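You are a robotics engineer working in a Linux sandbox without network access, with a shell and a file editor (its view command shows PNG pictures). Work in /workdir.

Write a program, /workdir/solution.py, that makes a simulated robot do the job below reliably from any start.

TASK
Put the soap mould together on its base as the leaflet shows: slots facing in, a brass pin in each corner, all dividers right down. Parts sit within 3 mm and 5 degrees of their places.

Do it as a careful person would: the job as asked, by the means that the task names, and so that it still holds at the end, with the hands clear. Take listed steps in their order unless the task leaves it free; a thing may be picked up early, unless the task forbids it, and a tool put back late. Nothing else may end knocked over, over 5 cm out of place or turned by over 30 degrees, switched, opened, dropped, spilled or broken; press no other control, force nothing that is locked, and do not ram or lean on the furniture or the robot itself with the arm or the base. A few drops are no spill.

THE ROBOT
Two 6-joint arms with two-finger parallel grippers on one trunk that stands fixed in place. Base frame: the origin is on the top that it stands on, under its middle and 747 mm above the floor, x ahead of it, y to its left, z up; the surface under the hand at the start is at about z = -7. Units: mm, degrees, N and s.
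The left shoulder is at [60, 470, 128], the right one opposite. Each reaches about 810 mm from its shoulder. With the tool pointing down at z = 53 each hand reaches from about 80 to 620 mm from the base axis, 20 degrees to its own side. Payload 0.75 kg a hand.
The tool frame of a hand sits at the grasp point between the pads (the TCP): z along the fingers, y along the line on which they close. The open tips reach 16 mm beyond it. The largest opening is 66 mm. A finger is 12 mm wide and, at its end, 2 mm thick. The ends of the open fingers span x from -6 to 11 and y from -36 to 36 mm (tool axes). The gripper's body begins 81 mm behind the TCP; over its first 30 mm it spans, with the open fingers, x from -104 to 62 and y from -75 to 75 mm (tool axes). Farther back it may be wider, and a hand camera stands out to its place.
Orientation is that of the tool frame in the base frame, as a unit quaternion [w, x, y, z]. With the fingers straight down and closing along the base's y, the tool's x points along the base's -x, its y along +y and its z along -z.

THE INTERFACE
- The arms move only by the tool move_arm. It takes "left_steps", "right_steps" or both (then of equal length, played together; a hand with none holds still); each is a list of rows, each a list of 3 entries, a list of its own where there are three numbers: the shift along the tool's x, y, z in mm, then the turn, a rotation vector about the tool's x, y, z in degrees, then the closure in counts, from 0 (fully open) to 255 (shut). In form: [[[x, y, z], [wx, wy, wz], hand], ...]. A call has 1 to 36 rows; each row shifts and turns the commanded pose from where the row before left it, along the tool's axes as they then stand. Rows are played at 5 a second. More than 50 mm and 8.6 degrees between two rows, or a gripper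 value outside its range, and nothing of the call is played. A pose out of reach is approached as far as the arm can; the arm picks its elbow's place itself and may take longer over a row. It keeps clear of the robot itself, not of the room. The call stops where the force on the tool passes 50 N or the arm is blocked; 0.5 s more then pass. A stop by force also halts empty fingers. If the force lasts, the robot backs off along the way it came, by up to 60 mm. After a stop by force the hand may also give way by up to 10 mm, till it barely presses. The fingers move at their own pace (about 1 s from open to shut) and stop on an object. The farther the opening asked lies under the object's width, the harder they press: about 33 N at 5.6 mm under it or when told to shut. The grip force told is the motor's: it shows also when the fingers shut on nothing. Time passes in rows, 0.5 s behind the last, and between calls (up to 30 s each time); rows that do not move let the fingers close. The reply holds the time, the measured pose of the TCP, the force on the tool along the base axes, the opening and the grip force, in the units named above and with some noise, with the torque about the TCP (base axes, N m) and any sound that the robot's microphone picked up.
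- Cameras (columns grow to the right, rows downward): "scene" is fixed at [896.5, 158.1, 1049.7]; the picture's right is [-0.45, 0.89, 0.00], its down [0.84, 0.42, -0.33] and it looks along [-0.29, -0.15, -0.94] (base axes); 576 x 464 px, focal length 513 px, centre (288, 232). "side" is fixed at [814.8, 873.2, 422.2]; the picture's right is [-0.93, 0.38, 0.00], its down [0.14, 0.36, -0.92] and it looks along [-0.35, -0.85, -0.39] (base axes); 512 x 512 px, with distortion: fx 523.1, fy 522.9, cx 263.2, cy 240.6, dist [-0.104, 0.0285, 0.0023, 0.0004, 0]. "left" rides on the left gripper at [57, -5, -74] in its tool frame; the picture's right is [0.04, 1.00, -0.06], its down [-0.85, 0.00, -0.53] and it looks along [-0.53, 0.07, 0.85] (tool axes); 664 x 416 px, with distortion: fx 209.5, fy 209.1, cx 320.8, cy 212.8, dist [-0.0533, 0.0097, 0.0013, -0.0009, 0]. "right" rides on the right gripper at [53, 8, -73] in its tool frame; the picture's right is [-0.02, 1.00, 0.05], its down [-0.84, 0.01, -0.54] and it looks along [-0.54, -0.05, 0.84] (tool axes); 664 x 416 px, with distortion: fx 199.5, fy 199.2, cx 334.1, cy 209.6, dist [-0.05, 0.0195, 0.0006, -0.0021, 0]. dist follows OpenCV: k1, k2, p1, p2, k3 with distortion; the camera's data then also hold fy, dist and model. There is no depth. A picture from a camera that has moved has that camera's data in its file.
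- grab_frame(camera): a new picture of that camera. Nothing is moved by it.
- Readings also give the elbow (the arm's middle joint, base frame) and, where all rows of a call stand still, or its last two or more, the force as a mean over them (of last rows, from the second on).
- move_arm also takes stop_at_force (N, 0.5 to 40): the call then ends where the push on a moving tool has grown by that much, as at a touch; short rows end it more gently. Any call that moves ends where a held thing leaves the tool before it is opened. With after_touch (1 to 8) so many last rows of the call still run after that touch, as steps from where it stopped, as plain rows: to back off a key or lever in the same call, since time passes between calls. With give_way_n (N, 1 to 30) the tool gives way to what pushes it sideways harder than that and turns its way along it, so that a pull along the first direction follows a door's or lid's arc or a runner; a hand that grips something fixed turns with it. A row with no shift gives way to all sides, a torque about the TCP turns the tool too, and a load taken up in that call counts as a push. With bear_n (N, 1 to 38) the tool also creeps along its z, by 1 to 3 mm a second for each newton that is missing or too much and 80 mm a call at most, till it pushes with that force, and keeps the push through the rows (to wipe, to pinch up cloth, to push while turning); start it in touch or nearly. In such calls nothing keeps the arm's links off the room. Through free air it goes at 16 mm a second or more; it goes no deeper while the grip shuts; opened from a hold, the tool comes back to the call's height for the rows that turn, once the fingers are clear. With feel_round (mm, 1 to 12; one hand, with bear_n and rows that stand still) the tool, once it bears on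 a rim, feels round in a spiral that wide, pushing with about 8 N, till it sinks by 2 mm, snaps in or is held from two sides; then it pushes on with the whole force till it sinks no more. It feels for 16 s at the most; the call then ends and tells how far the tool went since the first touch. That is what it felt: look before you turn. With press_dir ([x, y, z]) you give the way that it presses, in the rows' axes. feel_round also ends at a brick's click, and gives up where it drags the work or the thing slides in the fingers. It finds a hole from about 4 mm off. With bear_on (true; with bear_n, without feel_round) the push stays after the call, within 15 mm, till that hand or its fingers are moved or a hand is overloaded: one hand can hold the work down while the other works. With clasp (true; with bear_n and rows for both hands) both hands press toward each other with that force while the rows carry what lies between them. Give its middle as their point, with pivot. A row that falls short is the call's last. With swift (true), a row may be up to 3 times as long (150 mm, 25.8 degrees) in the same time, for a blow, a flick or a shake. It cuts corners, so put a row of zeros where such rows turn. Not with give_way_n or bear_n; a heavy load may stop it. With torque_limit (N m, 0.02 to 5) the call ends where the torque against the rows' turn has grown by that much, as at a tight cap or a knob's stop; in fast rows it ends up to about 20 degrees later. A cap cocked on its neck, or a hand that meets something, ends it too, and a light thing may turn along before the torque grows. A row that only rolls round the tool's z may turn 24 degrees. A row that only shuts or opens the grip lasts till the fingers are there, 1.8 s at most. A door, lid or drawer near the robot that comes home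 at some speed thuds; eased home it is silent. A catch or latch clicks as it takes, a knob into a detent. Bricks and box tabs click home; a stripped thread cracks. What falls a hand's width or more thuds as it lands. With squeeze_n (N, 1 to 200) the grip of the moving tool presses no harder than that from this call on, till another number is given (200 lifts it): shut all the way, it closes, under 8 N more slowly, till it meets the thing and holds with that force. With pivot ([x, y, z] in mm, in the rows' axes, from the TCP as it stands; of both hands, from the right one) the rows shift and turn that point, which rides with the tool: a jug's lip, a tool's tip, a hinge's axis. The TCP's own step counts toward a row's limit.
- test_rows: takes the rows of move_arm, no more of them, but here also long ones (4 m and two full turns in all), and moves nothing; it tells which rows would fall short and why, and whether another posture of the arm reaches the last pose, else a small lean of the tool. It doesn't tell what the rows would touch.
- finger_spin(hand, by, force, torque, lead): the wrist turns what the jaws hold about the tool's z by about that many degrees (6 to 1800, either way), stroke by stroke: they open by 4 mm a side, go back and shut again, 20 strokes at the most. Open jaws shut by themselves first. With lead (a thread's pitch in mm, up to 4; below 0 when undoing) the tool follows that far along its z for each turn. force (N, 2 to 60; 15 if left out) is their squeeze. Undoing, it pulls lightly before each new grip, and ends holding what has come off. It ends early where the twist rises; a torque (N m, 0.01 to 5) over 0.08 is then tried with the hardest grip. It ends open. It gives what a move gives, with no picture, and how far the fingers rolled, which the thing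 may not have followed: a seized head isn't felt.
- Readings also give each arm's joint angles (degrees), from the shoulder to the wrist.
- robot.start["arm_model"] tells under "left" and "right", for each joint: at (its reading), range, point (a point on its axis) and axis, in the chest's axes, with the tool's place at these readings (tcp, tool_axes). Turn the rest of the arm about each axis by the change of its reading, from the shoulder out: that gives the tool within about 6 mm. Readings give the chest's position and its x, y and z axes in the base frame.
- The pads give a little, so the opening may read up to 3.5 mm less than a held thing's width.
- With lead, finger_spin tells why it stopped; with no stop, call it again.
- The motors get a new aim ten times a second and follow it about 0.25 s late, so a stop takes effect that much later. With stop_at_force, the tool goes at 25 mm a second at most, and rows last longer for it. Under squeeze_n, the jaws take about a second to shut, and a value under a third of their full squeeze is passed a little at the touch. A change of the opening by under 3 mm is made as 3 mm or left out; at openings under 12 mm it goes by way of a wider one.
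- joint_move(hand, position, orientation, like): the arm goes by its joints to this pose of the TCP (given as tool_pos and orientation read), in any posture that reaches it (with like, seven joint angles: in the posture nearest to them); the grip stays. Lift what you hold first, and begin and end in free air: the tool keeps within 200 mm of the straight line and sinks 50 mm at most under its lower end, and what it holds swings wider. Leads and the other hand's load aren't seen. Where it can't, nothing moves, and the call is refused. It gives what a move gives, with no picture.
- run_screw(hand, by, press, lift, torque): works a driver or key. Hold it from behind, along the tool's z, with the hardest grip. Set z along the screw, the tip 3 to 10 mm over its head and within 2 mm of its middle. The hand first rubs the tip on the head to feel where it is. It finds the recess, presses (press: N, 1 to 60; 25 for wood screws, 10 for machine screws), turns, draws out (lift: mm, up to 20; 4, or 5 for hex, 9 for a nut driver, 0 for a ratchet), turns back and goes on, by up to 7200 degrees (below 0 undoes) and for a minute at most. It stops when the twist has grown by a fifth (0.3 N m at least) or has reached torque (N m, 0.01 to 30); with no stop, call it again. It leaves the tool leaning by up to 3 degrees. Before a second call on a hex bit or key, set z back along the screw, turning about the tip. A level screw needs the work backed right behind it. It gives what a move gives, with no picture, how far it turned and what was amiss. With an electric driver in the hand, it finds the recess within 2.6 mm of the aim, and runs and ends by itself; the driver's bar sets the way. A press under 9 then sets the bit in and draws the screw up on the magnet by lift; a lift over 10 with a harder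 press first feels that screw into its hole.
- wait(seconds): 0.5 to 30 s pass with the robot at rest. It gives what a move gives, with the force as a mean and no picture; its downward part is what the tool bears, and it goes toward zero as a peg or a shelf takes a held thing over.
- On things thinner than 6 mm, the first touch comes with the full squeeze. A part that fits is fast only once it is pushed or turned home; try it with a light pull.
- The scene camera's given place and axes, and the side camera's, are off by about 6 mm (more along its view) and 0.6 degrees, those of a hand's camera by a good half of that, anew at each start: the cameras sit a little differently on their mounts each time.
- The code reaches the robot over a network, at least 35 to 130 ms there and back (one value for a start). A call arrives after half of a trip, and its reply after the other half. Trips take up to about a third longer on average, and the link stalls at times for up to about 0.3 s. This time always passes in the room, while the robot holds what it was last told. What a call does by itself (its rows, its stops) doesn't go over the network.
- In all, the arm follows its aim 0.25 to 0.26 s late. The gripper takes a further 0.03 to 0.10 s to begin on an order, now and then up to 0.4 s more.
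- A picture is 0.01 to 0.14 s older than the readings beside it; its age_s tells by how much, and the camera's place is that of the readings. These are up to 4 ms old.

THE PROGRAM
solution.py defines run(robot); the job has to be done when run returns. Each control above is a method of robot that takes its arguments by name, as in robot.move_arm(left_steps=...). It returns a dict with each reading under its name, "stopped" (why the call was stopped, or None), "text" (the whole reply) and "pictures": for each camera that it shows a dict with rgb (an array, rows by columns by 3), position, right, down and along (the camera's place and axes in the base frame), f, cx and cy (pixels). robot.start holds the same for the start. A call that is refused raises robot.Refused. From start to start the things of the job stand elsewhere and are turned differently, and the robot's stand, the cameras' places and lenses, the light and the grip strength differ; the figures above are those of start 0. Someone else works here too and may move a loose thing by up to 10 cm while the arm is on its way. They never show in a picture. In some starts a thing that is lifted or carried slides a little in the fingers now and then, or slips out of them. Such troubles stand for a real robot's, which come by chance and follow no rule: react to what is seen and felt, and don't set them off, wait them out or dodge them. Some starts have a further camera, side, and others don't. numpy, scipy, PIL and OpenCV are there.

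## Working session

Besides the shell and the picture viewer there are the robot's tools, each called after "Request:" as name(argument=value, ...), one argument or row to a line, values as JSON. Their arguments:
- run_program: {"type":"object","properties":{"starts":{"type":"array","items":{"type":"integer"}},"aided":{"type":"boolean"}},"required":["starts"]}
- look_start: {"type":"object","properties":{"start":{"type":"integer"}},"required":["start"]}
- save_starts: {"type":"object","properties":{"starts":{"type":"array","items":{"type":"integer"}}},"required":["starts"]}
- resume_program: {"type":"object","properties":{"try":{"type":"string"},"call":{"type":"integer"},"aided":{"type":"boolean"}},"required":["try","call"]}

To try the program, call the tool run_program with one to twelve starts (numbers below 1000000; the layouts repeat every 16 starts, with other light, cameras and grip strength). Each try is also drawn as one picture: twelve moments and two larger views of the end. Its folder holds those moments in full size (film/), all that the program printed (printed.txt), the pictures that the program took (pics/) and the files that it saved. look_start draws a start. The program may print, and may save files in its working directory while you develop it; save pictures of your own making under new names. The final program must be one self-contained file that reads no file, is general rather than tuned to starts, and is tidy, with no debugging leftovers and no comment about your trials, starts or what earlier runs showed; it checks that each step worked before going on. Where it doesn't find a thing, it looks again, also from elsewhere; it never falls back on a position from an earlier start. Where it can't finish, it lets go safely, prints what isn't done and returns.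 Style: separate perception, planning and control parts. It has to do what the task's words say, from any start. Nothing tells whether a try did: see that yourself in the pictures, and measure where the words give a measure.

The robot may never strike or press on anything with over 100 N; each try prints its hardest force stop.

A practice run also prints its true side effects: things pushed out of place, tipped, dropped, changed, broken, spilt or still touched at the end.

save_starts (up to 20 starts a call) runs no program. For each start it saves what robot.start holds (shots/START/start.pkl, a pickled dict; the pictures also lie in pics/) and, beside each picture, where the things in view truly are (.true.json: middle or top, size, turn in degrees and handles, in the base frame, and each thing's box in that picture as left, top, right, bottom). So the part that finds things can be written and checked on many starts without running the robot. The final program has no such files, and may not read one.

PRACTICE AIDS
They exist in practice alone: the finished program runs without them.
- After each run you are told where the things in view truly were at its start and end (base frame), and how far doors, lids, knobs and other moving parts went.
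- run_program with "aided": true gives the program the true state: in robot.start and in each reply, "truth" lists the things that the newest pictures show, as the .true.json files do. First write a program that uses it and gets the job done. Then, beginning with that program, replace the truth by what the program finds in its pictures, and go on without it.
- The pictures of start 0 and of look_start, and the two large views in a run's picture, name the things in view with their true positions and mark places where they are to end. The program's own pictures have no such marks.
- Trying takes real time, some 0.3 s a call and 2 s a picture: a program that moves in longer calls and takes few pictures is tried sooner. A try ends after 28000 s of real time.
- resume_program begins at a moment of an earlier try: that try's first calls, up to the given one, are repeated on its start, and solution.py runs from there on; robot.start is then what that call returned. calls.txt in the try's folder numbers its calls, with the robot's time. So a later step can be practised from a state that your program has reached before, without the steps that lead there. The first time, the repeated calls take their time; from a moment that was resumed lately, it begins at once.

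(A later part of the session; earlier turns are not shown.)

Request:
resume_program(
  try="023_start17",
  call=164,
)

```text
start 17: the program ran to its end; ended at 1772 s after 768 calls; force stops 0; side effects: none; picture: runs/024_start17/film.png
truly, at the start (base frame, mm): soap mould base middle [540.0, 11.0, 18.0], turned 99.0 degrees; long mould wall middle [548.0, -380.0, 32.0], turned 18.0 degrees; short mould wall middle [506.0, -248.0, 32.0], turned 18.0 degrees; long mould wall middle [534.0, -336.0, 32.0], turned 18.0 degrees; short mould wall middle [492.0, -204.0, 32.0], turned 18.0 degrees; long divider middle [520.0, -292.0, 30.0], turned 18.0 degrees; cross divider middle [373.0, 298.0, 38.0], turned -67.0 degrees; brass corner pin middle [638.0, 259.0, 4.0], turned -103.0 degrees; cross divider middle [416.0, 300.0, 38.0], turned -87.0 degrees; brass corner pin middle [561.0, 284.0, 44.0], turned 93.0 degrees; cross divider middle [459.0, 303.0, 38.0], turned -87.0 degrees; brass corner pin middle [559.0, 332.0, 44.0], turned 93.0 degrees; cross divider middle [502.0, 305.0, 38.0], turned -87.0 degrees; brass corner pin middle [543.0, 435.0, 4.0], turned -32.0 degrees; soap mould leaflet middle [208.0, -8.0, 131.0], turned 79.0 degrees; divider board middle [469.0, 303.0, 18.0], turned 93.0 degrees
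truly, at the end (base frame, mm): soap mould base middle [505.0, 22.0, 18.0], turned 78.0 degrees; long mould wall middle [574.0, 7.0, 52.0], turned 78.0 degrees; short mould wall middle [480.0, -92.0, 52.0], turned -12.0 degrees; long mould wall middle [435.0, 36.0, 52.0], turned -102.0 degrees; short mould wall middle [529.0, 136.0, 52.0], turned 168.0 degrees; long divider middle [504.0, 21.0, 54.0], turned 78.0 degrees; cross divider middle [519.0, 85.0, 63.0], turned 168.0 degrees; brass corner pin middle [550.0, -107.0, 54.0], turned 47.0 degrees; cross divider middle [509.0, 43.0, 63.0], turned 168.0 degrees; brass corner pin middle [599.0, 121.0, 54.0], turned -16.0 degrees; cross divider middle [490.0, -42.0, 63.0], turned -12.0 degrees; brass corner pin middle [459.0, 150.0, 54.0], turned -142.0 degrees; cross divider middle [500.0, 0.0, 63.0], turned 168.0 degrees; brass corner pin middle [410.0, -77.0, 54.0], turned -136.0 degrees; divider board middle [469.0, 303.0, 18.0], turned 93.0 degrees
The mould is assembled.
```

```bash
cd /workdir; grep -v ' \. aim' runs/024_start17/log.txt | grep -E 'TROUBLE|!!|END|REPAIR|PUSH_DOWN|failed|PUT_DOWN|SCRAPE|HAND_OVER|INSERT|  PICK|known' | cut -c1-200
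```

```text
 164     0  INSERT right seat(short wall 121,0)
 171   367   TROUBLE the long wall is not seen where it should be
 183   405   known: bb(511,24,19;0) wb(528,-289,5;0) pb(474,304,19;0) lw(442,39,52;0) sw(279,-624,179;6) sw(500,-203,32;1) ld(529,-290,31;1) cd(377,299,40;0) cd(507,306,39;0) cd(421,301,39;0) cd(464,3
 183   405 PUT_DOWN right [220.0 -370.0 -1.6]/120/0
 192   433  PICK cost 6.7
 192   433   PICK right long wall@[593.4 6.7 44.6] g(pad[-43.1 0.0 22.0] z[0.7 -0.7 -0.0] x[-0.7 -0.7 -0.0] w44.0)
 206   461  HAND_OVER right left [390.0 0.0 196.4]/140/0 g(pad[0.0 0.0 29.7] z[-0.6 0.0 -0.8] x[-0.8 0.0 0.6] w15.3)
 226   506  HAND_OVER left right [390.0 0.0 146.4]/100/0 g(pad[-43.1 0.0 29.7] z[0.6 0.0 -0.8] x[0.8 -0.0 0.6] w15.3)
 241   539  INSERT right seat(long wall 0,74)
 264   573  PICK cost 0.0
 264   573   PICK right short wall@[222.7 -369.3 20.6] g(pad[-12.4 0.0 29.7] z[0.2 0.0 -1.0] x[1.0 -0.0 0.2] w15.3)
 276   591  INSERT right seat(short wall 121,0)
 309   645  PICK cost 2.8
 309   645   PICK right short wall@[499.6 -202.6 32.1] g(pad[-12.4 0.0 29.7] z[0.9 0.0 -0.5] x[-0.5 0.0 -0.9] w15.3)
 322   670  HAND_OVER right left [390.0 0.0 146.4]/100/0 g(pad[40.2 0.0 29.7] z[-0.3 0.0 -0.9] x[-0.9 0.0 0.3] w15.3)
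 335   698  INSERT left seat(short wall -121,0)
 364   748  PICK cost 0.0
 364   748   PICK left pin@[562.8 333.2 44.7] g(pad[0.0 0.0 61.4] z[0.0 0.0 -1.0] x[-1.0 0.0 -0.0] w17.4)
 379   776  INSERT left seat(pin -121,-74)
 415   832  PICK cost 0.3
 415   832   PICK left pin@[565.5 285.5 44.7] g(pad[0.0 0.0 61.4] z[0.5 0.0 -0.9] x[-0.9 0.0 -0.5] w17.4)
 425   852  INSERT left seat(pin -121,74)
 460   906  PICK cost 2.3
 460   906   PICK left pin@[547.8 437.0 4.4] g(pad[3.5 0.0 13.4] z[-1.0 0.0 -0.0] x[-0.0 0.0 1.0] w5.4)
 470   922  HAND_OVER left right [399.7 16.9 140.6]/60/35 g(pad[0.0 0.0 61.4] z[0.0 0.0 -1.0] x[-1.0 0.0 -0.0] w17.4)
 484   949  INSERT right seat(pin 121,-74)
 519  1000  PICK cost 2.6
 519  1000   PICK left pin@[641.6 261.2 5.0] g(pad[3.5 -0.0 13.4] z[-1.0 0.0 0.0] x[-0.0 -0.0 -1.0] w5.4)
 531  1023  HAND_OVER left right [376.1 24.0 148.7]/60/55 g(pad[0.0 0.0 61.4] z[0.5 0.0 -0.9] x[-0.9 0.0 -0.5] w17.4)
 544  1048  INSERT right seat(pin 121,74)
 572  1093  PICK cost 0.8
 572  1093   PICK right long divider@[528.8 -290.3 30.7] g(pad[-43.1 0.0 27.8] z[0.5 0.0 -0.9] x[-0.9 0.0 -0.5] w3.8)
 586  1112  INSERT right seat(long divider 0,0)
 614  1153  PICK cost 0.6
 614  1153   PICK left cross divider@[377.4 298.7 39.6] g(pad[-36.4 0.0 29.7] z[0.2 0.0 -1.0] x[1.0 -0.0 0.2] w3.8)
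 624  1174  HAND_OVER left right [387.2 -15.8 145.5]/-100/35 g(pad[36.4 0.0 29.7] z[-0.9 0.0 -0.5] x[0.5 -0.0 -0.9] w3.8)
 641  1206  HAND_OVER right left [390.0 0.0 140.4]/-60/0 g(pad[-36.4 0.0 29.7] z[0.5 0.0 -0.9] x[-0.9 0.0 -0.5] w3.8)
 655  1231  INSERT left seat(cross divider -68,0)
 685  1274  PICK cost 0.7
 685  1274   PICK left cross divider@[420.5 301.2 39.4] g(pad[-36.4 0.0 29.7] z[0.3 0.0 -0.9] x[-0.9 0.0 -0.3] w3.8)
 695  1290  INSERT left seat(cross divider -23,0)
 725  1337  PICK cost 1.1
 725  1337   PICK left cross divider@[506.6 306.1 39.5] g(pad[36.4 0.0 29.7] z[-0.3 0.0 -0.9] x[-0.9 0.0 0.3] w3.8)
 737  1356  INSERT left seat(cross divider 23,0)
 767  1406  PICK cost 3.3
 767  1406   PICK left cross divider@[463.7 303.6 39.2] g(pad[0.0 0.0 46.0] z[-0.8 0.0 -0.6] x[0.6 -0.0 -0.8] w3.8)
 778  1428  HAND_OVER left right [390.0 0.0 140.4]/80/0 g(pad[-36.4 0.0 29.7] z[0.3 0.0 -0.9] x[0.9 -0.0 0.3] w3.8)
 794  1463  INSERT right seat(cross divider 68,0)
 800  1482    TROUBLE the cross divider has turned in the fingers
 812  1522   known: bb(512,23,19;0) wb(528,-289,5;0) pb(474,304,19;0) lw(442,37,52;0) sw(488,-90,52;0) sw(534,137,53;0) ld(512,24,55;0) cd(525,87,64;0) cd(508,2,64;0) cd(516,44,64;0) cd(247,-601,178;3
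 812  1522  HAND_OVER right left [390.0 0.0 140.4]/100/0 g(pad[36.4 0.0 29.7] z[-0.9 0.0 -0.5] x[-0.5 0.0 0.9] w3.8)
 827  1555  HAND_OVER left right [390.0 0.0 140.4]/60/0 g(pad[-36.4 0.0 29.7] z[0.5 0.0 -0.9] x[-0.9 0.0 -0.5] w3.8)
 841  1578  HAND_OVER right left [390.0 19.8 148.6]/0/45 g(pad[38.3 4.7 19.4] z[-0.4 -0.9 -0.0] x[-0.9 0.4 0.0] w38.8)
 858  1612  HAND_OVER left right [465.1 5.5 195.5]/20/35 g(pad[-36.4 0.0 29.7] z[0.3 0.0 -0.9] x[0.9 -0.0 0.3] w3.8)
 872  1644  INSERT right seat(cross divider 68,0)
 919  1726 REPAIR seat(cross divider 68,0)
 932  1772 END cpu 129 lw[0.6 0.3 0.2] lw[0.5 0.1 0.3] sw[0.3 0.1 0.2] sw[0.3 0.5 0.3] pp[0.5 1.0 0.0] pp[0.4 1.0 0.0] pp[0.6 0.3 0.0] pp[0.3 0.5 0.0] ld[0.5 0.7 0.2] cd[0.6 0.4 0.2] cd[0.8 0.8 0.5] c
```

```bash
cd /workdir; awk '($1>=789 && $1<=801) || $1>=872' runs/024_start17/log.txt | cut -c1-170 | grep -v known
```

```text
 789  1452   TAKE cross divider@[390.3 4.2 170.8] g(pad[-36.4 0.0 29.7] z[0.3 0.0 -0.9] x[0.9 -0.0 0.3] w3.8)
 790  1454     width 3.10 inhand [-0.1 0.0 1.3 0.0 0.1 0.0]
 794  1463   o125 ev 0.52 0.60 d [0.2 0.5 -0.6 0.5 0.5 -0.5] r 0
 794  1463 DELIVER right
 794  1463  INSERT right seat(cross divider 68,0)
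 797  1476   POST_WATCHER right seat(cross divider 68,0)
 798  1482     dist [177, 231] q [53.8 47.6 37.3 -17.9 87.3 -114.0]
 800  1482   o126 ev 0.49 0.59 d [2.0 -0.5 -10.4 -0.2 -16.3 0.6] r 1 0 rel [-10.5 -1.5 52.5 0.2 16.1 -0.9]
 800  1482   ENTER [0.0 0.0] 1
 800  1482    TROUBLE the cross divider has turned in the fingers
 872  1644   o139 ev 0.50 0.63 d [0.3 0.0 0.2 0.0 0.1 0.1] r 1
 872  1644 DELIVER right
 872  1644  INSERT right seat(cross divider 68,0)
 873  1647   POST_WATCHER right seat(cross divider 68,0)
 875  1655     dist [178, 231] q [53.8 46.9 38.6 -18.4 85.8 -115.0]
 877  1655   o140 ev 0.49 0.54 d [-0.1 -0.2 -0.2 0.5 -0.2 0.1] r 2 1 rel [1.6 0.4 52.2 0.5 -0.1 0.4]
 877  1655   ENTER [0.0 0.0] 1
 878  1657    . aim [-0.6 0.1 45.8] err [0.6 0.9 -0.2 0.1 0.3 -0.0]
 879  1658    . aim [-0.6 0.1 45.8] err [0.2 0.2 0.8 -0.1 0.3 -0.0]
 881  1658    o141 ev 0.51 0.59 d [0.2 -0.4 -0.5 -0.4 -0.1 -0.3] r 1 1 rel [-0.4 0.4 47.7 -0.5 2.8 0.3]
 882  1661    . aim [-0.5 0.1 38.8] err [-0.3 -0.0 0.3 -0.1 0.1 0.1]
 883  1662    . aim [1.2 0.1 38.8] err [0.9 1.5 -0.1 0.3 -0.2 0.1]
 884  1663    . aim [0.6 -0.7 38.8] err [-0.6 0.0 0.8 -0.0 0.0 0.2]
 885  1665    . aim [1.3 -0.1 34.8] err [0.1 -0.3 1.3 0.3 0.3 0.0]
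 886  1667    . aim [0.2 0.2 30.9] err [0.5 -0.8 -0.2 0.0 -0.1 -0.1]
 887  1668    . aim [-0.0 0.5 25.8] err [0.7 -0.8 0.4 0.1 0.0 -0.2]
 889  1668    o142 ev 0.74 0.56 d [0.2 0.2 0.7 0.0 0.0 -0.4] r 1 1 rel [1.1 0.1 25.7 0.2 0.0 0.6]
 889  1668   WORK_DOWN
 890  1670    . aim [-0.4 0.5 20.0] err [1.8 -0.6 1.9 0.2 -0.2 0.3]
 891  1671    . aim [-1.1 0.4 14.2] err [2.9 -0.9 2.8 0.3 -0.4 0.2]
 892  1672    . aim [-1.8 0.6 8.5] err [0.3 -0.5 1.2 0.1 -0.1 0.2]
 893  1674    . aim [-0.4 0.3 2.7] err [-0.2 0.0 -1.1 -0.1 0.0 0.3]
 894  1675    . aim [0.0 0.0 -3.0] err [0.2 0.0 4.2 -0.1 -0.2 0.1]
 894  1675   PRESS_HOME
 895  1679    press -4.00 moved [-1.1 0.2 -0.0]
 897  1679    o143 ev 0.68 0.63 d [-0.3 -0.2 -0.2 0.0 -0.3 0.2] r 2 0 rel [-0.3 -0.2 0.9 0.1 -0.5 0.5]
 898  1683    press -9.00 moved [0.3 0.4 -0.1]
 900  1683    o144 ev 0.59 0.64 d [-0.1 0.1 0.0 0.0 0.3 -0.0] r 2 0 rel [-0.2 0.5 1.2 -0.1 -0.4 0.6]
 901  1688    press -16.00 moved [-0.2 0.0 -0.1]
 903  1688    o145 ev 0.65 0.63 d [0.1 -0.1 0.0 0.0 0.1 -0.1] r 2 0 rel [-0.4 0.4 0.9 0.1 -0.4 0.7]
 907  1692   o146 ev 0.59 0.61 d [-0.0 -0.3 0.0 0.0 0.1 -0.2] r 2 0 rel [-0.4 -0.0 1.0 0.0 -0.4 0.5]
 909  1699 INSPECT 
 919  1726   fit lw[0.6 0.3 0.2] lw[0.5 0.1 0.3] sw[0.3 0.1 0.2] sw[0.3 0.5 0.3] pp[0.5 1.0 0.0] pp[0.4 1.0 0.0] pp[0.6 0.3 0.0] pp[0.3 0.5 0.0] ld[0.5 0.7 0.2] cd[0.6 0.
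 919  1726 REPAIR seat(cross divider 68,0)
 919  1726  INSPECT 
 930  1760    fit cd[0.5 -0.0 0.4]
 932  1772 END cpu 129 lw[0.6 0.3 0.2] lw[0.5 0.1 0.3] sw[0.3 0.1 0.2] sw[0.3 0.5 0.3] pp[0.5 1.0 0.0] pp[0.4 1.0 0.0] pp[0.6 0.3 0.0] pp[0.3 0.5 0.0] ld[0.5 0.7 0.2] cd[
```

Request:
run_program(
  starts=[33,35,39,40,43,44,47,62],
)

```text
start 33: the program ran to its end; ended at 1285 s after 713 calls; force stops 0; side effects: none; picture: runs/025_start33/film.png
truly, at the start (base frame, mm): soap mould base middle [540.0, 11.0, 18.0], turned 99.0 degrees; long mould wall middle [548.0, -380.0, 32.0], turned 18.0 degrees; short mould wall middle [506.0, -248.0, 32.0], turned 18.0 degrees; long mould wall middle [534.0, -336.0, 32.0], turned 18.0 degrees; short mould wall middle [492.0, -204.0, 32.0], turned 18.0 degrees; long divider middle [520.0, -292.0, 30.0], turned 18.0 degrees; cross divider middle [373.0, 298.0, 38.0], turned -67.0 degrees; brass corner pin middle [627.0, 266.0, 4.0], turned -97.0 degrees; cross divider middle [416.0, 300.0, 38.0], turned -87.0 degrees; brass corner pin middle [561.0, 284.0, 44.0], turned 93.0 degrees; cross divider middle [459.0, 303.0, 38.0], turned -87.0 degrees; brass corner pin middle [559.0, 332.0, 44.0], turned 93.0 degrees; cross divider middle [502.0, 305.0, 38.0], turned -87.0 degrees; brass corner pin middle [556.0, 430.0, 4.0], turned 46.0 degrees; soap mould leaflet middle [208.0, -8.0, 131.0], turned 79.0 degrees; divider board middle [469.0, 303.0, 18.0], turned 93.0 degrees
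truly, at the end (base frame, mm): soap mould base middle [504.0, 25.0, 18.0], turned 81.0 degrees; long mould wall middle [575.0, 14.0, 52.0], turned 81.0 degrees; short mould wall middle [487.0, -90.0, 52.0], turned -9.0 degrees; long mould wall middle [434.0, 36.0, 52.0], turned -99.0 degrees; short mould wall middle [523.0, 140.0, 52.0], turned 171.0 degrees; long divider middle [505.0, 25.0, 54.0], turned 81.0 degrees; cross divider middle [508.0, 46.0, 63.0], turned -9.0 degrees; brass corner pin middle [416.0, -79.0, 54.0], turned 125.0 degrees; cross divider middle [495.0, -40.0, 63.0], turned -9.0 degrees; brass corner pin middle [452.0, 151.0, 54.0], turned -82.0 degrees; cross divider middle [515.0, 89.0, 63.0], turned 171.0 degrees; brass corner pin middle [593.0, 129.0, 54.0], turned -1.0 degrees; cross divider middle [502.0, 3.0, 63.0], turned 171.0 degrees; brass corner pin middle [557.0, -101.0, 54.0], turned -127.0 degrees; divider board middle [468.0, 303.0, 18.0], turned 93.0 degrees
The mould is assembled.

start 35: the program ran to its end; ended at 1456 s after 765 calls; force stops 0; side effects: none; picture: runs/025_start35/film.png
truly, at the start (base frame, mm): soap mould base middle [499.0, 31.0, 10.0], turned 158.0 degrees; long mould wall middle [496.0, -335.0, 24.0], turned -5.0 degrees; short mould wall middle [507.0, -200.0, 24.0], turned -5.0 degrees; long mould wall middle [500.0, -290.0, 24.0], turned -5.0 degrees; short mould wall middle [511.0, -154.0, 24.0], turned -5.0 degrees; long divider middle [504.0, -245.0, 22.0], turned -5.0 degrees; cross divider middle [331.0, 296.0, 31.0], turned 120.0 degrees; brass corner pin middle [604.0, 269.0, -3.0], turned -85.0 degrees; cross divider middle [370.0, 313.0, 31.0], turned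 99.0 degrees; brass corner pin middle [513.0, 316.0, 36.0], turned 82.0 degrees; cross divider middle [411.0, 320.0, 31.0], turned -80.0 degrees; brass corner pin middle [505.0, 362.0, 36.0], turned 100.0 degrees; cross divider middle [441.0, 319.0, 31.0], turned -78.0 degrees; brass corner pin middle [496.0, 406.0, 36.0], turned 46.0 degrees; soap mould leaflet middle [178.0, -103.0, 124.0], turned 94.0 degrees; divider board middle [421.0, 322.0, 10.0], turned 100.0 degrees
truly, at the end (base frame, mm): soap mould base middle [463.0, 45.0, 10.0], turned 159.0 degrees; long mould wall middle [438.0, -21.0, 44.0], turned -21.0 degrees; short mould wall middle [569.0, 2.0, 44.0], turned 69.0 degrees; long mould wall middle [489.0, 110.0, 44.0], turned 159.0 degrees; short mould wall middle [357.0, 86.0, 44.0], turned -111.0 degrees; long divider middle [463.0, 44.0, 47.0], turned 158.0 degrees; cross divider middle [404.0, 68.0, 55.0], turned 69.0 degrees; brass corner pin middle [543.0, -62.0, 47.0], turned -176.0 degrees; cross divider middle [523.0, 21.0, 55.0], turned 68.0 degrees; brass corner pin middle [595.0, 68.0, 47.0], turned -34.0 degrees; cross divider middle [483.0, 37.0, 55.0], turned 69.0 degrees; brass corner pin middle [331.0, 21.0, 47.0], turned -152.0 degrees; cross divider middle [443.0, 53.0, 55.0], turned -111.0 degrees; brass corner pin middle [383.0, 151.0, 47.0], turned 114.0 degrees; divider board middle [421.0, 323.0, 10.0], turned 100.0 degrees
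The mould is assembled.

start 39: the program ran to its end; ended at 1633 s after 813 calls; force stops 0; side effects: none; picture: runs/025_start39/film.png
truly, at the start (base frame, mm): soap mould base middle [526.0, 68.0, 18.0], turned -159.0 degrees; long mould wall middle [570.0, -316.0, 33.0], turned 1.0 degrees; short mould wall middle [568.0, -173.0, 33.0], turned 1.0 degrees; long mould wall middle [569.0, -268.0, 33.0], turned 1.0 degrees; short mould wall middle [568.0, -126.0, 33.0], turned 1.0 degrees; long divider middle [553.0, -217.0, 30.0], turned 8.0 degrees; cross divider middle [310.0, 321.0, 39.0], turned -82.0 degrees; brass corner pin middle [584.0, 236.0, 4.0], turned 93.0 degrees; cross divider middle [391.0, 322.0, 39.0], turned -86.0 degrees; brass corner pin middle [522.0, 332.0, 45.0], turned 101.0 degrees; cross divider middle [431.0, 332.0, 39.0], turned -76.0 degrees; brass corner pin middle [485.0, 399.0, 16.0], turned -170.0 degrees; cross divider middle [475.0, 342.0, 39.0], turned -78.0 degrees; brass corner pin middle [493.0, 446.0, 17.0], turned 105.0 degrees; soap mould leaflet middle [199.0, 23.0, 131.0], turned 106.0 degrees; divider board middle [425.0, 339.0, 18.0], turned 101.0 degrees
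truly, at the end (base frame, mm): soap mould base middle [492.0, 82.0, 18.0], turned -158.0 degrees; long mould wall middle [465.0, 150.0, 54.0], turned -158.0 degrees; short mould wall middle [604.0, 126.0, 54.0], turned 112.0 degrees; long mould wall middle [520.0, 13.0, 54.0], turned 22.0 degrees; short mould wall middle [381.0, 37.0, 54.0], turned -68.0 degrees; long divider middle [493.0, 81.0, 56.0], turned -158.0 degrees; cross divider middle [556.0, 106.0, 65.0], turned 112.0 degrees; brass corner pin middle [631.0, 57.0, 56.0], turned 35.0 degrees; cross divider middle [430.0, 57.0, 65.0], turned 112.0 degrees; brass corner pin middle [353.0, 106.0, 56.0], turned 99.0 degrees; cross divider middle [472.0, 73.0, 65.0], turned -69.0 degrees; brass corner pin middle [577.0, 194.0, 56.0], turned -133.0 degrees; cross divider middle [513.0, 89.0, 65.0], turned -69.0 degrees; brass corner pin middle [408.0, -32.0, 56.0], turned -160.0 degrees; divider board middle [425.0, 339.0, 18.0], turned 101.0 degrees
The mould is assembled.

start 40: the program ran to its end; ended at 1474 s after 804 calls; force stops 0; side effects: none; picture: runs/025_start40/film.png
truly, at the start (base frame, mm): soap mould base middle [508.0, 128.0, 16.0], turned 156.0 degrees; long mould wall middle [484.0, -270.0, 30.0], turned -8.0 degrees; short mould wall middle [504.0, -135.0, 30.0], turned -8.0 degrees; long mould wall middle [491.0, -225.0, 30.0], turned -8.0 degrees; short mould wall middle [510.0, -90.0, 30.0], turned -8.0 degrees; long divider middle [497.0, -180.0, 28.0], turned -8.0 degrees; cross divider middle [310.0, 411.0, 37.0], turned -62.0 degrees; brass corner pin middle [574.0, 264.0, 3.0], turned -171.0 degrees; cross divider middle [366.0, 415.0, 37.0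], turned -80.0 degrees; brass corner pin middle [494.0, 415.0, 42.0], turned 99.0 degrees; cross divider middle [394.0, 424.0, 37.0], turned -81.0 degrees; brass corner pin middle [489.0, 462.0, 42.0], turned 99.0 degrees; cross divider middle [430.0, 441.0, 37.0], turned -88.0 degrees; brass corner pin middle [483.0, 509.0, 42.0], turned 99.0 degrees; divider board middle [403.0, 425.0, 16.0], turned 99.0 degrees; mould wall board middle [497.0, -180.0, 10.0], turned 82.0 degrees
truly, at the end (base frame, mm): soap mould base middle [468.0, 130.0, 16.0], turned 175.0 degrees; long mould wall middle [474.0, 200.0, 50.0], turned 176.0 degrees; short mould wall middle [582.0, 121.0, 50.0], turned 85.0 degrees; long mould wall middle [462.0, 60.0, 50.0], turned -5.0 degrees; short mould wall middle [354.0, 140.0, 50.0], turned -95.0 degrees; long divider middle [468.0, 130.0, 53.0], turned 175.0 degrees; cross divider middle [404.0, 135.0, 61.0], turned 85.0 degrees; brass corner pin middle [576.0, 51.0, 53.0], turned -145.0 degrees; cross divider middle [532.0, 124.0, 61.0], turned 85.0 degrees; brass corner pin middle [359.0, 210.0, 53.0], turned -52.0 degrees; cross divider middle [489.0, 128.0, 61.0], turned 85.0 degrees; brass corner pin middle [348.0, 70.0, 53.0], turned -80.0 degrees; cross divider middle [447.0, 132.0, 61.0], turned -95.0 degrees; brass corner pin middle [587.0, 191.0, 53.0], turned 44.0 degrees; divider board middle [400.0, 425.0, 16.0], turned 99.0 degrees
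The mould is assembled.

start 43: the program ran to its end; ended at 1178 s after 664 calls; force stops 0; side effects: none; picture: runs/025_start43/film.png
truly, at the start (base frame, mm): soap mould base middle [495.0, -72.0, 18.0], turned 0.0 degrees; long mould wall middle [506.0, -453.0, 32.0], turned 6.0 degrees; short mould wall middle [491.0, -317.0, 32.0], turned 6.0 degrees; long mould wall middle [501.0, -408.0, 32.0], turned 6.0 degrees; short mould wall middle [487.0, -271.0, 32.0], turned 6.0 degrees; long divider middle [489.0, -376.0, 30.0], turned 6.0 degrees; cross divider middle [442.0, 220.0, 38.0], turned -97.0 degrees; brass corner pin middle [636.0, 100.0, 12.0], turned -48.0 degrees; cross divider middle [485.0, 215.0, 38.0], turned -97.0 degrees; brass corner pin middle [624.0, 176.0, 44.0], turned 83.0 degrees; cross divider middle [527.0, 210.0, 38.0], turned -97.0 degrees; brass corner pin middle [628.0, 221.0, 44.0], turned 155.0 degrees; cross divider middle [550.0, 219.0, 38.0], turned 81.0 degrees; brass corner pin middle [718.0, 300.0, 5.0], turned -40.0 degrees; soap mould leaflet middle [193.0, -84.0, 131.0], turned 79.0 degrees; divider board middle [537.0, 209.0, 18.0], turned 83.0 degrees
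truly, at the end (base frame, mm): soap mould base middle [458.0, -64.0, 18.0], turned -11.0 degrees; long mould wall middle [227.0, -377.0, 21.0], turned -31.0 degrees; short mould wall middle [423.0, -130.0, 52.0], turned -11.0 degrees; long mould wall middle [472.0, 5.0, 52.0], turned 169.0 degrees; short mould wall middle [346.0, -42.0, 52.0], turned -101.0 degrees; long divider middle [489.0, -377.0, 22.0], turned 6.0 degrees; cross divider middle [442.0, 220.0, 38.0], turned -97.0 degrees; brass corner pin middle [636.0, 100.0, 12.0], turned -48.0 degrees; cross divider middle [485.0, 215.0, 38.0], turned -97.0 degrees; brass corner pin middle [624.0, 176.0, 44.0], turned 83.0 degrees; cross divider middle [527.0, 210.0, 38.0], turned -97.0 degrees; brass corner pin middle [628.0, 221.0, 44.0], turned 155.0 degrees; cross divider middle [550.0, 219.0, 38.0], turned 81.0 degrees; brass corner pin middle [718.0, 300.0, 5.0], turned -40.0 degrees; mould wall board middle [496.0, -362.0, 11.0], turned 96.0 degrees
Giving up: the right arm cannot go straight there.
Not done: a short wall is not in its place; a pin is not in its place; a pin is not in its place; a pin is not in its place; a pin is not in its place; a long divider is not in its place; a cross divider is not in its place; a cross divider is not in its place; a cross divider is not in its place; a cross divider is not in its place

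start 44: the program ran to its end; ended at 1414 s after 755 calls; force stops 0; side effects: none; picture: runs/025_start44/film.png
truly, at the start (base frame, mm): soap mould base middle [511.0, 98.0, 15.0], turned 3.0 degrees; long mould wall middle [487.0, -334.0, 31.0], turned -26.0 degrees; short mould wall middle [555.0, -199.0, 31.0], turned -27.0 degrees; long mould wall middle [510.0, -289.0, 31.0], turned -27.0 degrees; short mould wall middle [578.0, -155.0, 31.0], turned -27.0 degrees; long divider middle [532.0, -244.0, 28.0], turned -26.0 degrees; cross divider middle [341.0, 350.0, 38.0], turned -86.0 degrees; brass corner pin middle [585.0, 278.0, 14.0], turned 2.0 degrees; cross divider middle [404.0, 352.0, 38.0], turned -90.0 degrees; brass corner pin middle [561.0, 326.0, 44.0], turned 90.0 degrees; cross divider middle [451.0, 352.0, 38.0], turned -90.0 degrees; brass corner pin middle [561.0, 378.0, 44.0], turned 90.0 degrees; cross divider middle [498.0, 352.0, 38.0], turned 107.0 degrees; brass corner pin middle [544.0, 487.0, 1.0], turned 121.0 degrees; divider board middle [462.0, 352.0, 15.0], turned 90.0 degrees; soap mould leaflet middle [181.0, -44.0, 127.0], turned 95.0 degrees
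truly, at the end (base frame, mm): soap mould base middle [485.0, 77.0, 15.0], turned 17.0 degrees; long mould wall middle [462.0, 152.0, 53.0], turned -162.0 degrees; short mould wall middle [607.0, 115.0, 53.0], turned 107.0 degrees; long mould wall middle [509.0, 3.0, 53.0], turned 17.0 degrees; short mould wall middle [364.0, 39.0, 53.0], turned -73.0 degrees; long divider middle [486.0, 76.0, 56.0], turned -163.0 degrees; cross divider middle [463.0, 70.0, 65.0], turned -73.0 degrees; brass corner pin middle [630.0, 41.0, 56.0], turned 58.0 degrees; cross divider middle [418.0, 56.0, 65.0], turned 107.0 degrees; brass corner pin middle [341.0, 113.0, 56.0], turned -104.0 degrees; cross divider middle [508.0, 84.0, 65.0], turned 107.0 degrees; brass corner pin middle [583.0, 189.0, 56.0], turned 35.0 degrees; cross divider middle [554.0, 98.0, 65.0], turned 108.0 degrees; brass corner pin middle [387.0, -35.0, 56.0], turned -73.0 degrees; divider board middle [462.0, 352.0, 15.0], turned 90.0 degrees
The mould is assembled.

start 47: the program ran to its end; ended at 1446 s after 774 calls; force stops 0; side effects: none; picture: runs/025_start47/film.png
truly, at the start (base frame, mm): soap mould base middle [492.0, 89.0, 11.0], turned -179.0 degrees; long mould wall middle [510.0, -344.0, 26.0], turned -1.0 degrees; short mould wall middle [514.0, -195.0, 26.0], turned -1.0 degrees; long mould wall middle [512.0, -295.0, 26.0], turned -1.0 degrees; short mould wall middle [515.0, -146.0, 26.0], turned -1.0 degrees; long divider middle [513.0, -245.0, 24.0], turned -1.0 degrees; cross divider middle [314.0, 366.0, 33.0], turned -95.0 degrees; brass corner pin middle [567.0, 324.0, -3.0], turned 177.0 degrees; cross divider middle [360.0, 360.0, 33.0],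 turned -95.0 degrees; brass corner pin middle [523.0, 355.0, 39.0], turned 92.0 degrees; cross divider middle [414.0, 377.0, 33.0], turned -88.0 degrees; brass corner pin middle [520.0, 408.0, 39.0], turned 92.0 degrees; cross divider middle [458.0, 359.0, 33.0], turned -113.0 degrees; brass corner pin middle [520.0, 459.0, 39.0], turned 92.0 degrees; soap mould leaflet middle [175.0, 36.0, 123.0], turned 91.0 degrees; divider board middle [424.0, 377.0, 11.0], turned 92.0 degrees
truly, at the end (base frame, mm): soap mould base middle [465.0, 61.0, 11.0], turned -161.0 degrees; long mould wall middle [491.0, -13.0, 48.0], turned 19.0 degrees; short mould wall middle [347.0, 20.0, 48.0], turned -71.0 degrees; long mould wall middle [440.0, 136.0, 49.0], turned -161.0 degrees; short mould wall middle [584.0, 103.0, 49.0], turned 109.0 degrees; long divider middle [466.0, 63.0, 51.0], turned 19.0 degrees; cross divider middle [488.0, 70.0, 60.0], turned 109.0 degrees; brass corner pin middle [609.0, 29.0, 51.0], turned 55.0 degrees; cross divider middle [399.0, 39.0, 60.0], turned -71.0 degrees; brass corner pin middle [322.0, 93.0, 51.0], turned -68.0 degrees; cross divider middle [532.0, 87.0, 60.0], turned -70.0 degrees; brass corner pin middle [372.0, -53.0, 51.0], turned -89.0 degrees; cross divider middle [443.0, 54.0, 60.0], turned 109.0 degrees; brass corner pin middle [558.0, 176.0, 51.0], turned -53.0 degrees; divider board middle [419.0, 379.0, 11.0], turned 92.0 degrees
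The mould is assembled.

start 62: the program ran to its end; ended at 1407 s after 732 calls; force stops 0; side effects: none; picture: runs/025_start62/film.png
truly, at the start (base frame, mm): soap mould base middle [463.0, 3.0, 11.0], turned 0.0 degrees; long mould wall middle [664.0, -344.0, 25.0], turned 46.0 degrees; short mould wall middle [566.0, -248.0, 25.0], turned 46.0 degrees; long mould wall middle [631.0, -312.0, 25.0], turned 46.0 degrees; short mould wall middle [533.0, -217.0, 25.0], turned 46.0 degrees; long divider middle [599.0, -280.0, 23.0], turned 46.0 degrees; cross divider middle [216.0, 156.0, 31.0], turned -51.0 degrees; brass corner pin middle [397.0, 200.0, 37.0], turned 127.0 degrees; cross divider middle [246.0, 163.0, 31.0], turned -54.0 degrees; brass corner pin middle [368.0, 238.0, 37.0], turned 127.0 degrees; cross divider middle [274.0, 197.0, 31.0], turned -53.0 degrees; brass corner pin middle [340.0, 276.0, 37.0], turned 127.0 degrees; cross divider middle [302.0, 212.0, 31.0], turned -55.0 degrees; brass corner pin middle [312.0, 314.0, 37.0], turned 127.0 degrees; divider board middle [282.0, 203.0, 11.0], turned 127.0 degrees; soap mould leaflet middle [246.0, -296.0, 124.0], turned 124.0 degrees
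truly, at the end (base frame, mm): soap mould base middle [432.0, -10.0, 11.0], turned 17.0 degrees; long mould wall middle [411.0, 58.0, 45.0], turned -163.0 degrees; short mould wall middle [541.0, 25.0, 45.0], turned 107.0 degrees; long mould wall middle [453.0, -77.0, 45.0], turned 17.0 degrees; short mould wall middle [322.0, -45.0, 45.0], turned -73.0 degrees; long divider middle [432.0, -10.0, 47.0], turned 18.0 degrees; cross divider middle [412.0, -16.0, 56.0], turned -73.0 degrees; brass corner pin middle [520.0, 92.0, 47.0], turned -97.0 degrees; cross divider middle [453.0, -4.0, 56.0], turned 107.0 degrees; brass corner pin middle [300.0, 23.0, 47.0], turned -132.0 degrees; cross divider middle [371.0, -30.0, 56.0], turned -73.0 degrees; brass corner pin middle [563.0, -43.0, 47.0], turned 81.0 degrees; cross divider middle [494.0, 10.0, 56.0], turned -73.0 degrees; brass corner pin middle [343.0, -112.0, 47.0], turned 13.0 degrees; soap mould leaflet middle [246.0, -296.0, 124.0], turned 124.0 degrees
The mould is assembled.
```

```bash
cd /workdir; cat > dev/sum.sh <<'EOF'
for d in runs/$1_start*; do echo "== $d H=$(grep -c HAND_OVER $d/log.txt)"; grep -E 'TROUBLE|!!|REPAIR|PUSH_DOWN|failed|PUT_DOWN|SCRAPE|INSERT|Traceback' $d/log.txt | awk '/INSERT/{last=$0; next} {if(last){print last; last=""}; print}' | cut -c1-130; grep END $d/log.txt | cut -c1-260; done
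EOF
bash dev/sum.sh 025
```

```text
== runs/025_start33 H=4
 337   629  INSERT right seat(pin 121,-74)
 374   694    !! stopped in row 7 (left hand): the held thing left the tool; the commanded pose is now the measured one
 374   694    TROUBLE the left arm stopped: stopped in row 7 (left hand): the held thing left the tool; the commanded pose is now 
 713  1284 END cpu 200 lw[0.5 0.3 0.2] lw[0.5 0.8 0.3] sw[0.4 0.6 0.2] sw[0.2 0.5 0.5] pp[0.5 0.7 0.0] pp[0.6 1.0 0.0] pp[0.4 0.0 0.0] pp[0.5 0.6 0.0] ld[0.4 1.1 0.2] cd[1.1 0.3 0.2] cd[1.1 0.2 0.2] cd[1.0 0.4 0.3] cd[0.9 0.3 0.1]
== runs/025_start35 H=6
 139   342  INSERT left seat(long wall 0,74)
 159   371    SCRAPE
 489   980  INSERT left seat(long divider 0,0)
 506  1010     failed
 598  1156  INSERT left seat(cross divider 23,0)
 641  1220 REPAIR seat(cross divider 23,0)
 765  1456 END cpu 193 lw[0.7 0.0 0.4] lw[0.1 0.4 0.5] sw[0.5 0.6 0.6] sw[0.2 0.3 0.3] pp[0.6 0.9 0.0] pp[0.5 0.3 0.0] pp[0.2 0.6 0.0] pp[0.6 1.7 0.0] ld[0.3 0.8 0.1] cd[0.3 0.8 0.2] cd[0.6 0.9 0.6] cd[0.9 0.7 0.2] cd[0.5 1.2 0.7]
== runs/025_start39 H=7
 302   671  INSERT left seat(pin -121,74)
 343   737     TROUBLE the pin is not between the fingers
 412   867  INSERT left seat(pin 121,-74)
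 442   915 REPAIR seat(pin 121,-74)
 462   966 PUT_DOWN left [220.0 390.0 -3.0]/60/0
 575  1210  INSERT left seat(long divider 0,0)
 603  1262 REPAIR seat(long divider 0,0)
 813  1632 END cpu 231 lw[0.8 0.6 0.4] lw[1.9 0.3 0.7] sw[0.4 0.6 0.5] sw[1.2 0.0 0.6] pp[0.4 1.3 0.0] pp[1.5 0.1 0.0] pp[0.4 0.3 0.0] pp[1.5 0.6 0.0] ld[0.8 1.2 0.3] cd[1.0 1.7 0.4] cd[0.2 1.4 0.3] cd[0.9 1.4 0.1] cd[1.6 0.7 0.5]
== runs/025_start40 H=6
 147   364  INSERT left seat(long wall 0,-74)
 165   393    SCRAPE
 177   404    SCRAPE
 189   415    SCRAPE
 198   422     failed
 213   437    SCRAPE
 216   442    SCRAPE
 252   524  INSERT left seat(short wall -121,0)
 287   588    !! stopped in row 8 (right hand): the held thing left the tool; the commanded pose is now the measured one
 287   588    TROUBLE the right arm stopped: stopped in row 8 (right hand): the held thing left the tool; the commanded pose is no
 804  1474 END cpu 209 lw[0.5 1.1 0.5] lw[1.0 -0.3 0.2] sw[1.1 -0.8 0.4] sw[0.6 -0.3 0.3] pp[0.3 0.8 0.0] pp[0.5 0.3 0.0] pp[0.9 0.2 0.0] pp[0.5 0.2 0.0] ld[0.3 0.5 0.1] cd[0.5 0.3 0.6] cd[0.8 -0.5 0.4] cd[1.0 -0.4 0.4] cd[1.5 -0.7 0.4]
== runs/025_start43 H=7
 265   523  INSERT right seat(short wall 121,0)
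 281   550     failed
 308   580     failed
 334   608     failed
 352   629     failed
 355   631   TROUBLE the short wall does not go in
 366   663  INSERT right seat(short wall 121,0)
 382   698     failed
 397   716     failed
 421   742     failed
 437   762     failed
 440   763   TROUBLE the short wall does not go in
 485   867  INSERT right seat(short wall 121,0)
 495   883    TROUBLE the long wall is not seen where it should be
 508   919  INSERT right seat(short wall 121,0)
 537   962     failed
 552   975     failed
 566   990     failed
 588  1016     failed
 591  1018   TROUBLE the short wall does not go in
 602  1051  PUT_DOWN right [260.0 -390.0 0.9]/150/0
 620  1098  INSERT right seat(short wall 121,0)
 634  1125     failed
 648  1142     failed
 651  1144    TROUBLE the right arm cannot go straight there
 651  1144 PUT_DOWN right [260.0 -390.0 0.9]/150/0
 664  1178 END cpu 234 lw[0.3 0.0 0.2] lw[0.7 0.0 0.4] sw- sw[0.5 -0.4 0.4] pp- pp- pp- pp- ld- cd- cd- cd- cd-
== runs/025_start44 H=7
 707  1324  INSERT left seat(cross divider -68,0)
 737  1370 REPAIR seat(cross divider -68,0)
 755  1414 END cpu 197 lw[1.3 0.3 0.7] lw[1.6 0.8 0.6] sw[0.3 0.2 0.5] sw[0.1 0.5 0.5] pp[1.3 -0.0 0.0] pp[0.7 -0.3 0.0] pp[1.1 0.0 0.0] pp[0.2 0.4 0.0] ld[0.6 1.0 0.3] cd[1.6 -1.2 0.2] cd[0.8 0.8 0.1] cd[0.7 0.8 0.3] cd[0.5 1.1 0.3]
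== runs/025_start47 H=2
 629  1190  INSERT left seat(cross divider -68,0)
 710  1304 REPAIR seat(cross divider -68,0)
 720  1325  PUSH_DOWN left seat(cross divider -68,0) [41.0 -5.4 54.6]/92/156
 738  1364 REPAIR seat(cross divider -68,0)
 747  1382  PUSH_DOWN left seat(cross divider -68,0) [-49.5 3.4 56.0]/-90/168
 774  1446 END cpu 201 lw[2.2 0.1 3.9] lw[1.6 0.7 3.3] sw[0.6 0.3 0.5] sw[0.7 0.3 0.6] pp[1.6 -0.3 0.0] pp[1.8 1.5 0.0] pp[2.0 -0.5 0.0] pp[0.3 0.9 0.0] ld[1.1 -0.2 0.1] cd[2.3 0.4 0.6] cd[0.8 0.3 0.3] cd[0.9 0.6 0.5] cd[1.6 0.4 0.5]
== runs/025_start62 H=2
 408   811  INSERT left seat(pin -121,74)
 436   852    TROUBLE the short wall is not seen where it should be
 732  1406 END cpu 189 lw[0.9 0.0 0.1] lw[0.8 0.2 0.4] sw[0.6 0.2 0.1] sw[0.4 0.1 0.5] pp[0.8 0.7 0.0] pp[0.2 0.5 0.0] pp[0.3 0.8 0.0] pp[0.7 -0.1 0.0] ld[1.0 0.6 0.3] cd[1.0 0.7 0.3] cd[1.2 0.2 0.1] cd[0.7 0.4 0.0] cd[0.9 0.4 0.1]
```

```bash
cd /workdir; awk '($1<=270)' runs/025_start43/log.txt | grep -v ' \. aim' | cut -c1-420 | head -90
```

```text
   0     0 SURVEY
  49   125  FIND_MISSING 
  49   125  o001 missing []
  49   125   known: bb(500,-69,21;0) wb(504,-358,7;0) pb(539,211,21;0) ll(222,-86,133;0) lw(507,-404,36;1) lw(526,-311,35;0) sw(492,-268,35;0) sw(542,-446,36;1) ld(496,-373,34;0) cd(528,213,41;0) cd(443,222,41;0) cd(486,217,41;0) cd(552,222,41;0) pp(626,180,46;2) pp(631,226,46;0) pp(639,104,16;98) pp(721,306,6;83)
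  49   125 MAKE_READY
  49   125  BEST_POSE
  49   125    home [500.5 -69.3 31.9]/1/0 target [461.7 -59.6 31.9]/-10/0 [48.9 19.6]
  49   125  DRAG_BASE right [-128.4 -43.5 15.5]/-90/180 [462.1 -59.3 31.9]/-10/0
  51   160   o002 ev 0.39 0.45 d [-1.0 1.3 0.0 -0.0 -0.0 -0.3] r 0
  63   178   o003 ev 0.35 0.46 d [1.4 -2.0 -0.0 -0.0 0.0 -0.6] r 1
  63   178   base [464.0 -60.4 31.9]/-11/0
  63   178 FETCH long wall
  63   178  PICK cost 0.0
  63   178   PICK right long wall@[525.7 -310.5 35.4] g(pad[0.0 0.0 29.4] z[0.0 0.0 -1.0] x[-1.0 0.0 -0.0] w15.2)
  65   184    o004 ev 0.48 0.73 d [-1.3 -0.2 0.2 0.4 -0.2 -0.1] r 1
  68   186    o005 ev 0.50 0.66 d [-0.2 -0.1 0.0 0.0 0.1 0.0] r 1
  73   193    TAKE long wall@[524.2 -310.8 35.6] g(pad[0.0 0.0 29.4] z[0.0 0.0 -1.0] x[-1.0 0.0 -0.0] w15.2)
  74   194      width 14.30 inhand [-0.3 0.0 0.6 0.0 0.1 0.0]
  76   197    o006 ev 0.28 0.46 d [5.1 0.5 0.1 0.6 -0.5 -0.2] r 1
  76   197 DELIVER right
  76   197  INSERT right seat(long wall 0,-74)
  77   202   POST_WATCHER right seat(long wall 0,-74)
  78   207     dist [137, 252] q [40.0 35.8 62.7 0.9 81.2 50.8]
  80   207   o007 ev 0.32 0.51 d [-0.1 0.0 0.2 -0.3 0.1 0.0] r 1 3 rel [-1.2 -0.1 20.8 0.7 0.5 -0.1]
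  80   207   ENTER [0.0 0.0] 1
  83   210    o008 ev 0.27 0.50 d [0.0 -0.0 0.0 0.0 -0.0 0.0] r 1 3 rel [0.5 -1.8 12.0 -0.1 0.2 -0.2]
  88   216    o009 ev 0.25 0.46 d [0.0 0.2 -1.2 0.2 -0.4 0.1] r 1 3 rel [0.6 -0.9 6.8 0.1 -0.8 -0.2]
  88   216   WORK_DOWN
  90   221   PRESS_HOME
  91   225    press -4.00 moved [0.0 -0.1 0.0]
  93   225    o010 ev 0.33 0.47 d [-0.1 -0.1 -0.6 0.2 -0.1 -0.1] r 0 3 rel [-1.1 -0.0 -0.1 0.5 -0.1 -0.3]
  97   230   o011 ev 0.35 0.50 d [-0.3 0.1 0.1 -0.0 0.0 0.1] r 0 3 rel [-1.4 0.1 -0.0 0.5 -0.1 -0.3]
  98   236 FETCH long wall
  98   236  PICK cost 3.8
  98   236   PICK right long wall@[507.0 -404.4 35.8] g(pad[-42.6 0.0 29.4] z[0.5 0.0 -0.9] x[-0.9 0.0 -0.5] w15.2)
 100   242    o012 ev 0.68 0.59 d [0.4 0.2 0.2 0.1 0.2 -0.0] r 1
 105   247    o013 ev 0.53 0.56 d [0.2 0.1 -0.0 -0.0 -0.1 0.0] r 1
 109   253    TAKE long wall@[507.5 -404.2 35.9] g(pad[-42.6 0.0 29.4] z[0.5 0.0 -0.9] x[-0.9 0.0 -0.5] w15.2)
 110   254      width 14.50 inhand [-0.2 0.0 -0.3 0.0 0.2 0.0]
 112   257    o014 ev 0.76 0.79 d [-0.2 0.2 0.2 -0.0 -0.4 -0.3] r 1
 112   257 DELIVER right
 112   257  HAND_OVER right left [390.0 0.0 149.1]/100/0 g(pad[42.6 0.0 29.4] z[-0.9 0.0 -0.5] x[0.5 -0.0 -0.9] w15.2)
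 116   267   o015 ev 0.58 0.67 d [0.3 0.2 -0.3 -0.5 0.0 0.2] r 1 1
 120   270   o016 ev 0.50 0.55 d [0.1 0.0 -0.3 -0.1 0.1 0.2] r 1 1
 122   274   TAKE long wall@[389.2 -2.0 171.0] g(pad[42.6 0.0 29.4] z[-0.9 0.0 -0.5] x[0.5 -0.0 -0.9] w15.2)
 123   275     width 14.50 inhand [-0.7 0.0 -0.6 0.0 0.1 -0.0]
 127   284   o017 ev 0.16 0.25 d [-1.0 -0.2 -0.4 -0.5 -1.1 -0.1] r 1
 127   284 DELIVER left
 127   284  HAND_OVER left right [450.0 0.0 149.1]/80/0 g(pad[-42.6 0.0 29.4] z[0.9 0.0 -0.5] x[0.5 -0.0 0.9] w15.2)
 131   292   o018 ev 0.48 0.64 d [0.5 -0.2 0.4 0.1 0.8 0.1] r 1 1
 134   294   o019 ev 0.46 0.58 d [0.0 -0.0 0.1 0.0 0.0 -0.0] r 1 1
 135   296   TAKE long wall@[449.5 1.6 166.9] g(pad[-42.6 0.0 29.4] z[0.9 0.0 -0.5] x[0.5 -0.0 0.9] w15.2)
 136   298     width 14.50 inhand [-0.3 -0.0 0.0 -0.0 -0.2 -0.0]
 140   307   o020 ev 0.28 0.40 d [0.3 0.3 -0.2 0.1 -0.3 0.3] r 1
 140   307 DELIVER right
 140   307  HAND_OVER right left [390.0 0.0 149.1]/100/0 g(pad[0.0 0.0 29.4] z[-0.3 0.0 -0.9] x[-0.9 0.0 0.3] w15.2)
 144   316   o021 ev 0.52 0.60 d [0.1 0.0 -0.3 -0.1 -0.1 -0.0] r 1 1
 149   320   o022 ev 0.54 0.62 d [-0.0 0.1 -0.1 -0.2 -0.0 -0.3] r 1 1
 150   322   TAKE long wall@[389.4 -2.2 168.5] g(pad[0.0 0.0 29.4] z[-0.3 0.0 -0.9] x[-0.9 0.0 0.3] w15.2)
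 151   324     width 14.50 inhand [-0.9 0.0 0.1 0.0 -0.1 0.0]
 155   332   o023 ev 0.41 0.60 d [0.2 -0.7 0.0 0.3 -0.4 0.2] r 1
 155   332 DELIVER left
 155   332  INSERT left seat(long wall 0,74)
 157   344   POST_WATCHER left seat(long wall 0,74)
 158   349     dist [145, 253] q [-52.5 48.1 43.1 13.9 73.6 135.7]
 160   349   o024 ev 0.61 0.76 d [-0.0 0.0 0.2 0.0 -0.1 -0.0] r 2 1 rel [-0.0 -3.4 21.2 -0.1 -0.2 -0.2]
 160   349   ENTER [0.0 0.0] 1
 166   354    o025 ev 0.57 0.71 d [-0.0 0.1 0.0 -0.4 -0.1 -0.1] r 2 1 rel [-1.0 -0.7 13.0 0.7 0.2 0.1]
 171   358    o026 ev 0.55 0.72 d [0.0 0.0 0.0 -0.0 0.0 -0.0] r 2 1 rel [0.0 -1.0 11.1 0.2 -0.1 0.1]
 175   362    o027 ev 0.69 0.75 d [0.2 -0.0 0.7 -0.1 0.2 0.2] r 2 1 rel [0.6 -0.5 0.9 0.0 0.5 0.1]
 175   362   WORK_DOWN
 176   364   PRESS_HOME
 177   367    press -4.00 moved [-0.1 0.0 -0.1]
 179   367    o028 ev 0.70 0.75 d [0.0 -0.0 0.1 -0.1 -0.3 0.0] r 2 1 rel [0.6 -0.8 -0.1 -0.3 0.0 -0.0]
 183   371   o029 ev 0.76 0.67 d [-0.1 0.1 0.0 0.1 -0.0 -0.0] r 2 1 rel [0.3 -0.7 -0.1 -0.2 0.0 -0.1]
 184   376 FETCH short wall
 184   376  PICK cost 0.0
 184   376   PICK right short wall@[492.3 -268.5 34.8] g(pad[12.3 0.0 29.4] z[0.0 0.0 -1.0] x[-1.0 0.0 -0.0] w15.2)
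 188   392    o030 ev 0.70 0.84 d [0.5 0.3 0.4 -0.0 -0.2 -0.0] r 1
 191   394    o031 ev 0.74 0.85 d [-0.1 0.0 0.1 -0.0 -0.0 -0.0] r 1
 193   398    TAKE short wall@[492.7 -268.1 35.3] g(pad[12.3 0.0 29.4] z[0.0 0.0 -1.0] x[-1.0 0.0 -0.0] w15.2)
 194   399      width 14.30 inhand [0.1 0.0 -0.0 0.0 0.2 0.0]
 196   402    o032 ev 0.44 0.56 d [0.1 0.4 0.1 0.6 -0.2 -0.0] r 1
 196   402 DELIVER right
 196   402  INSERT right seat(short wall -121,0)
 197   408   POST_WATCHER right seat(short wall -121,0)
 198   413     dist [150, 261] q [56.9 30.1 69.7 -0.5 79.7 158.4]
 200   413   o033 ev 0.47 0.70 d [0.1 -0.1 -0.4 0.3 0.4 -0.0] r 1 2 rel [-0.3 -14.2 37.3 -0.5 0.9 -0.6]
 200   413   ENTER [0.0 0.0] 1
 203   415    o034 ev 0.46 0.70 d [-0.2 -0.0 0.0 -0.1 0.1 0.0] r 1 2 rel [-2.4 -4.4 28.7 0.0 2.8 -0.1]
```

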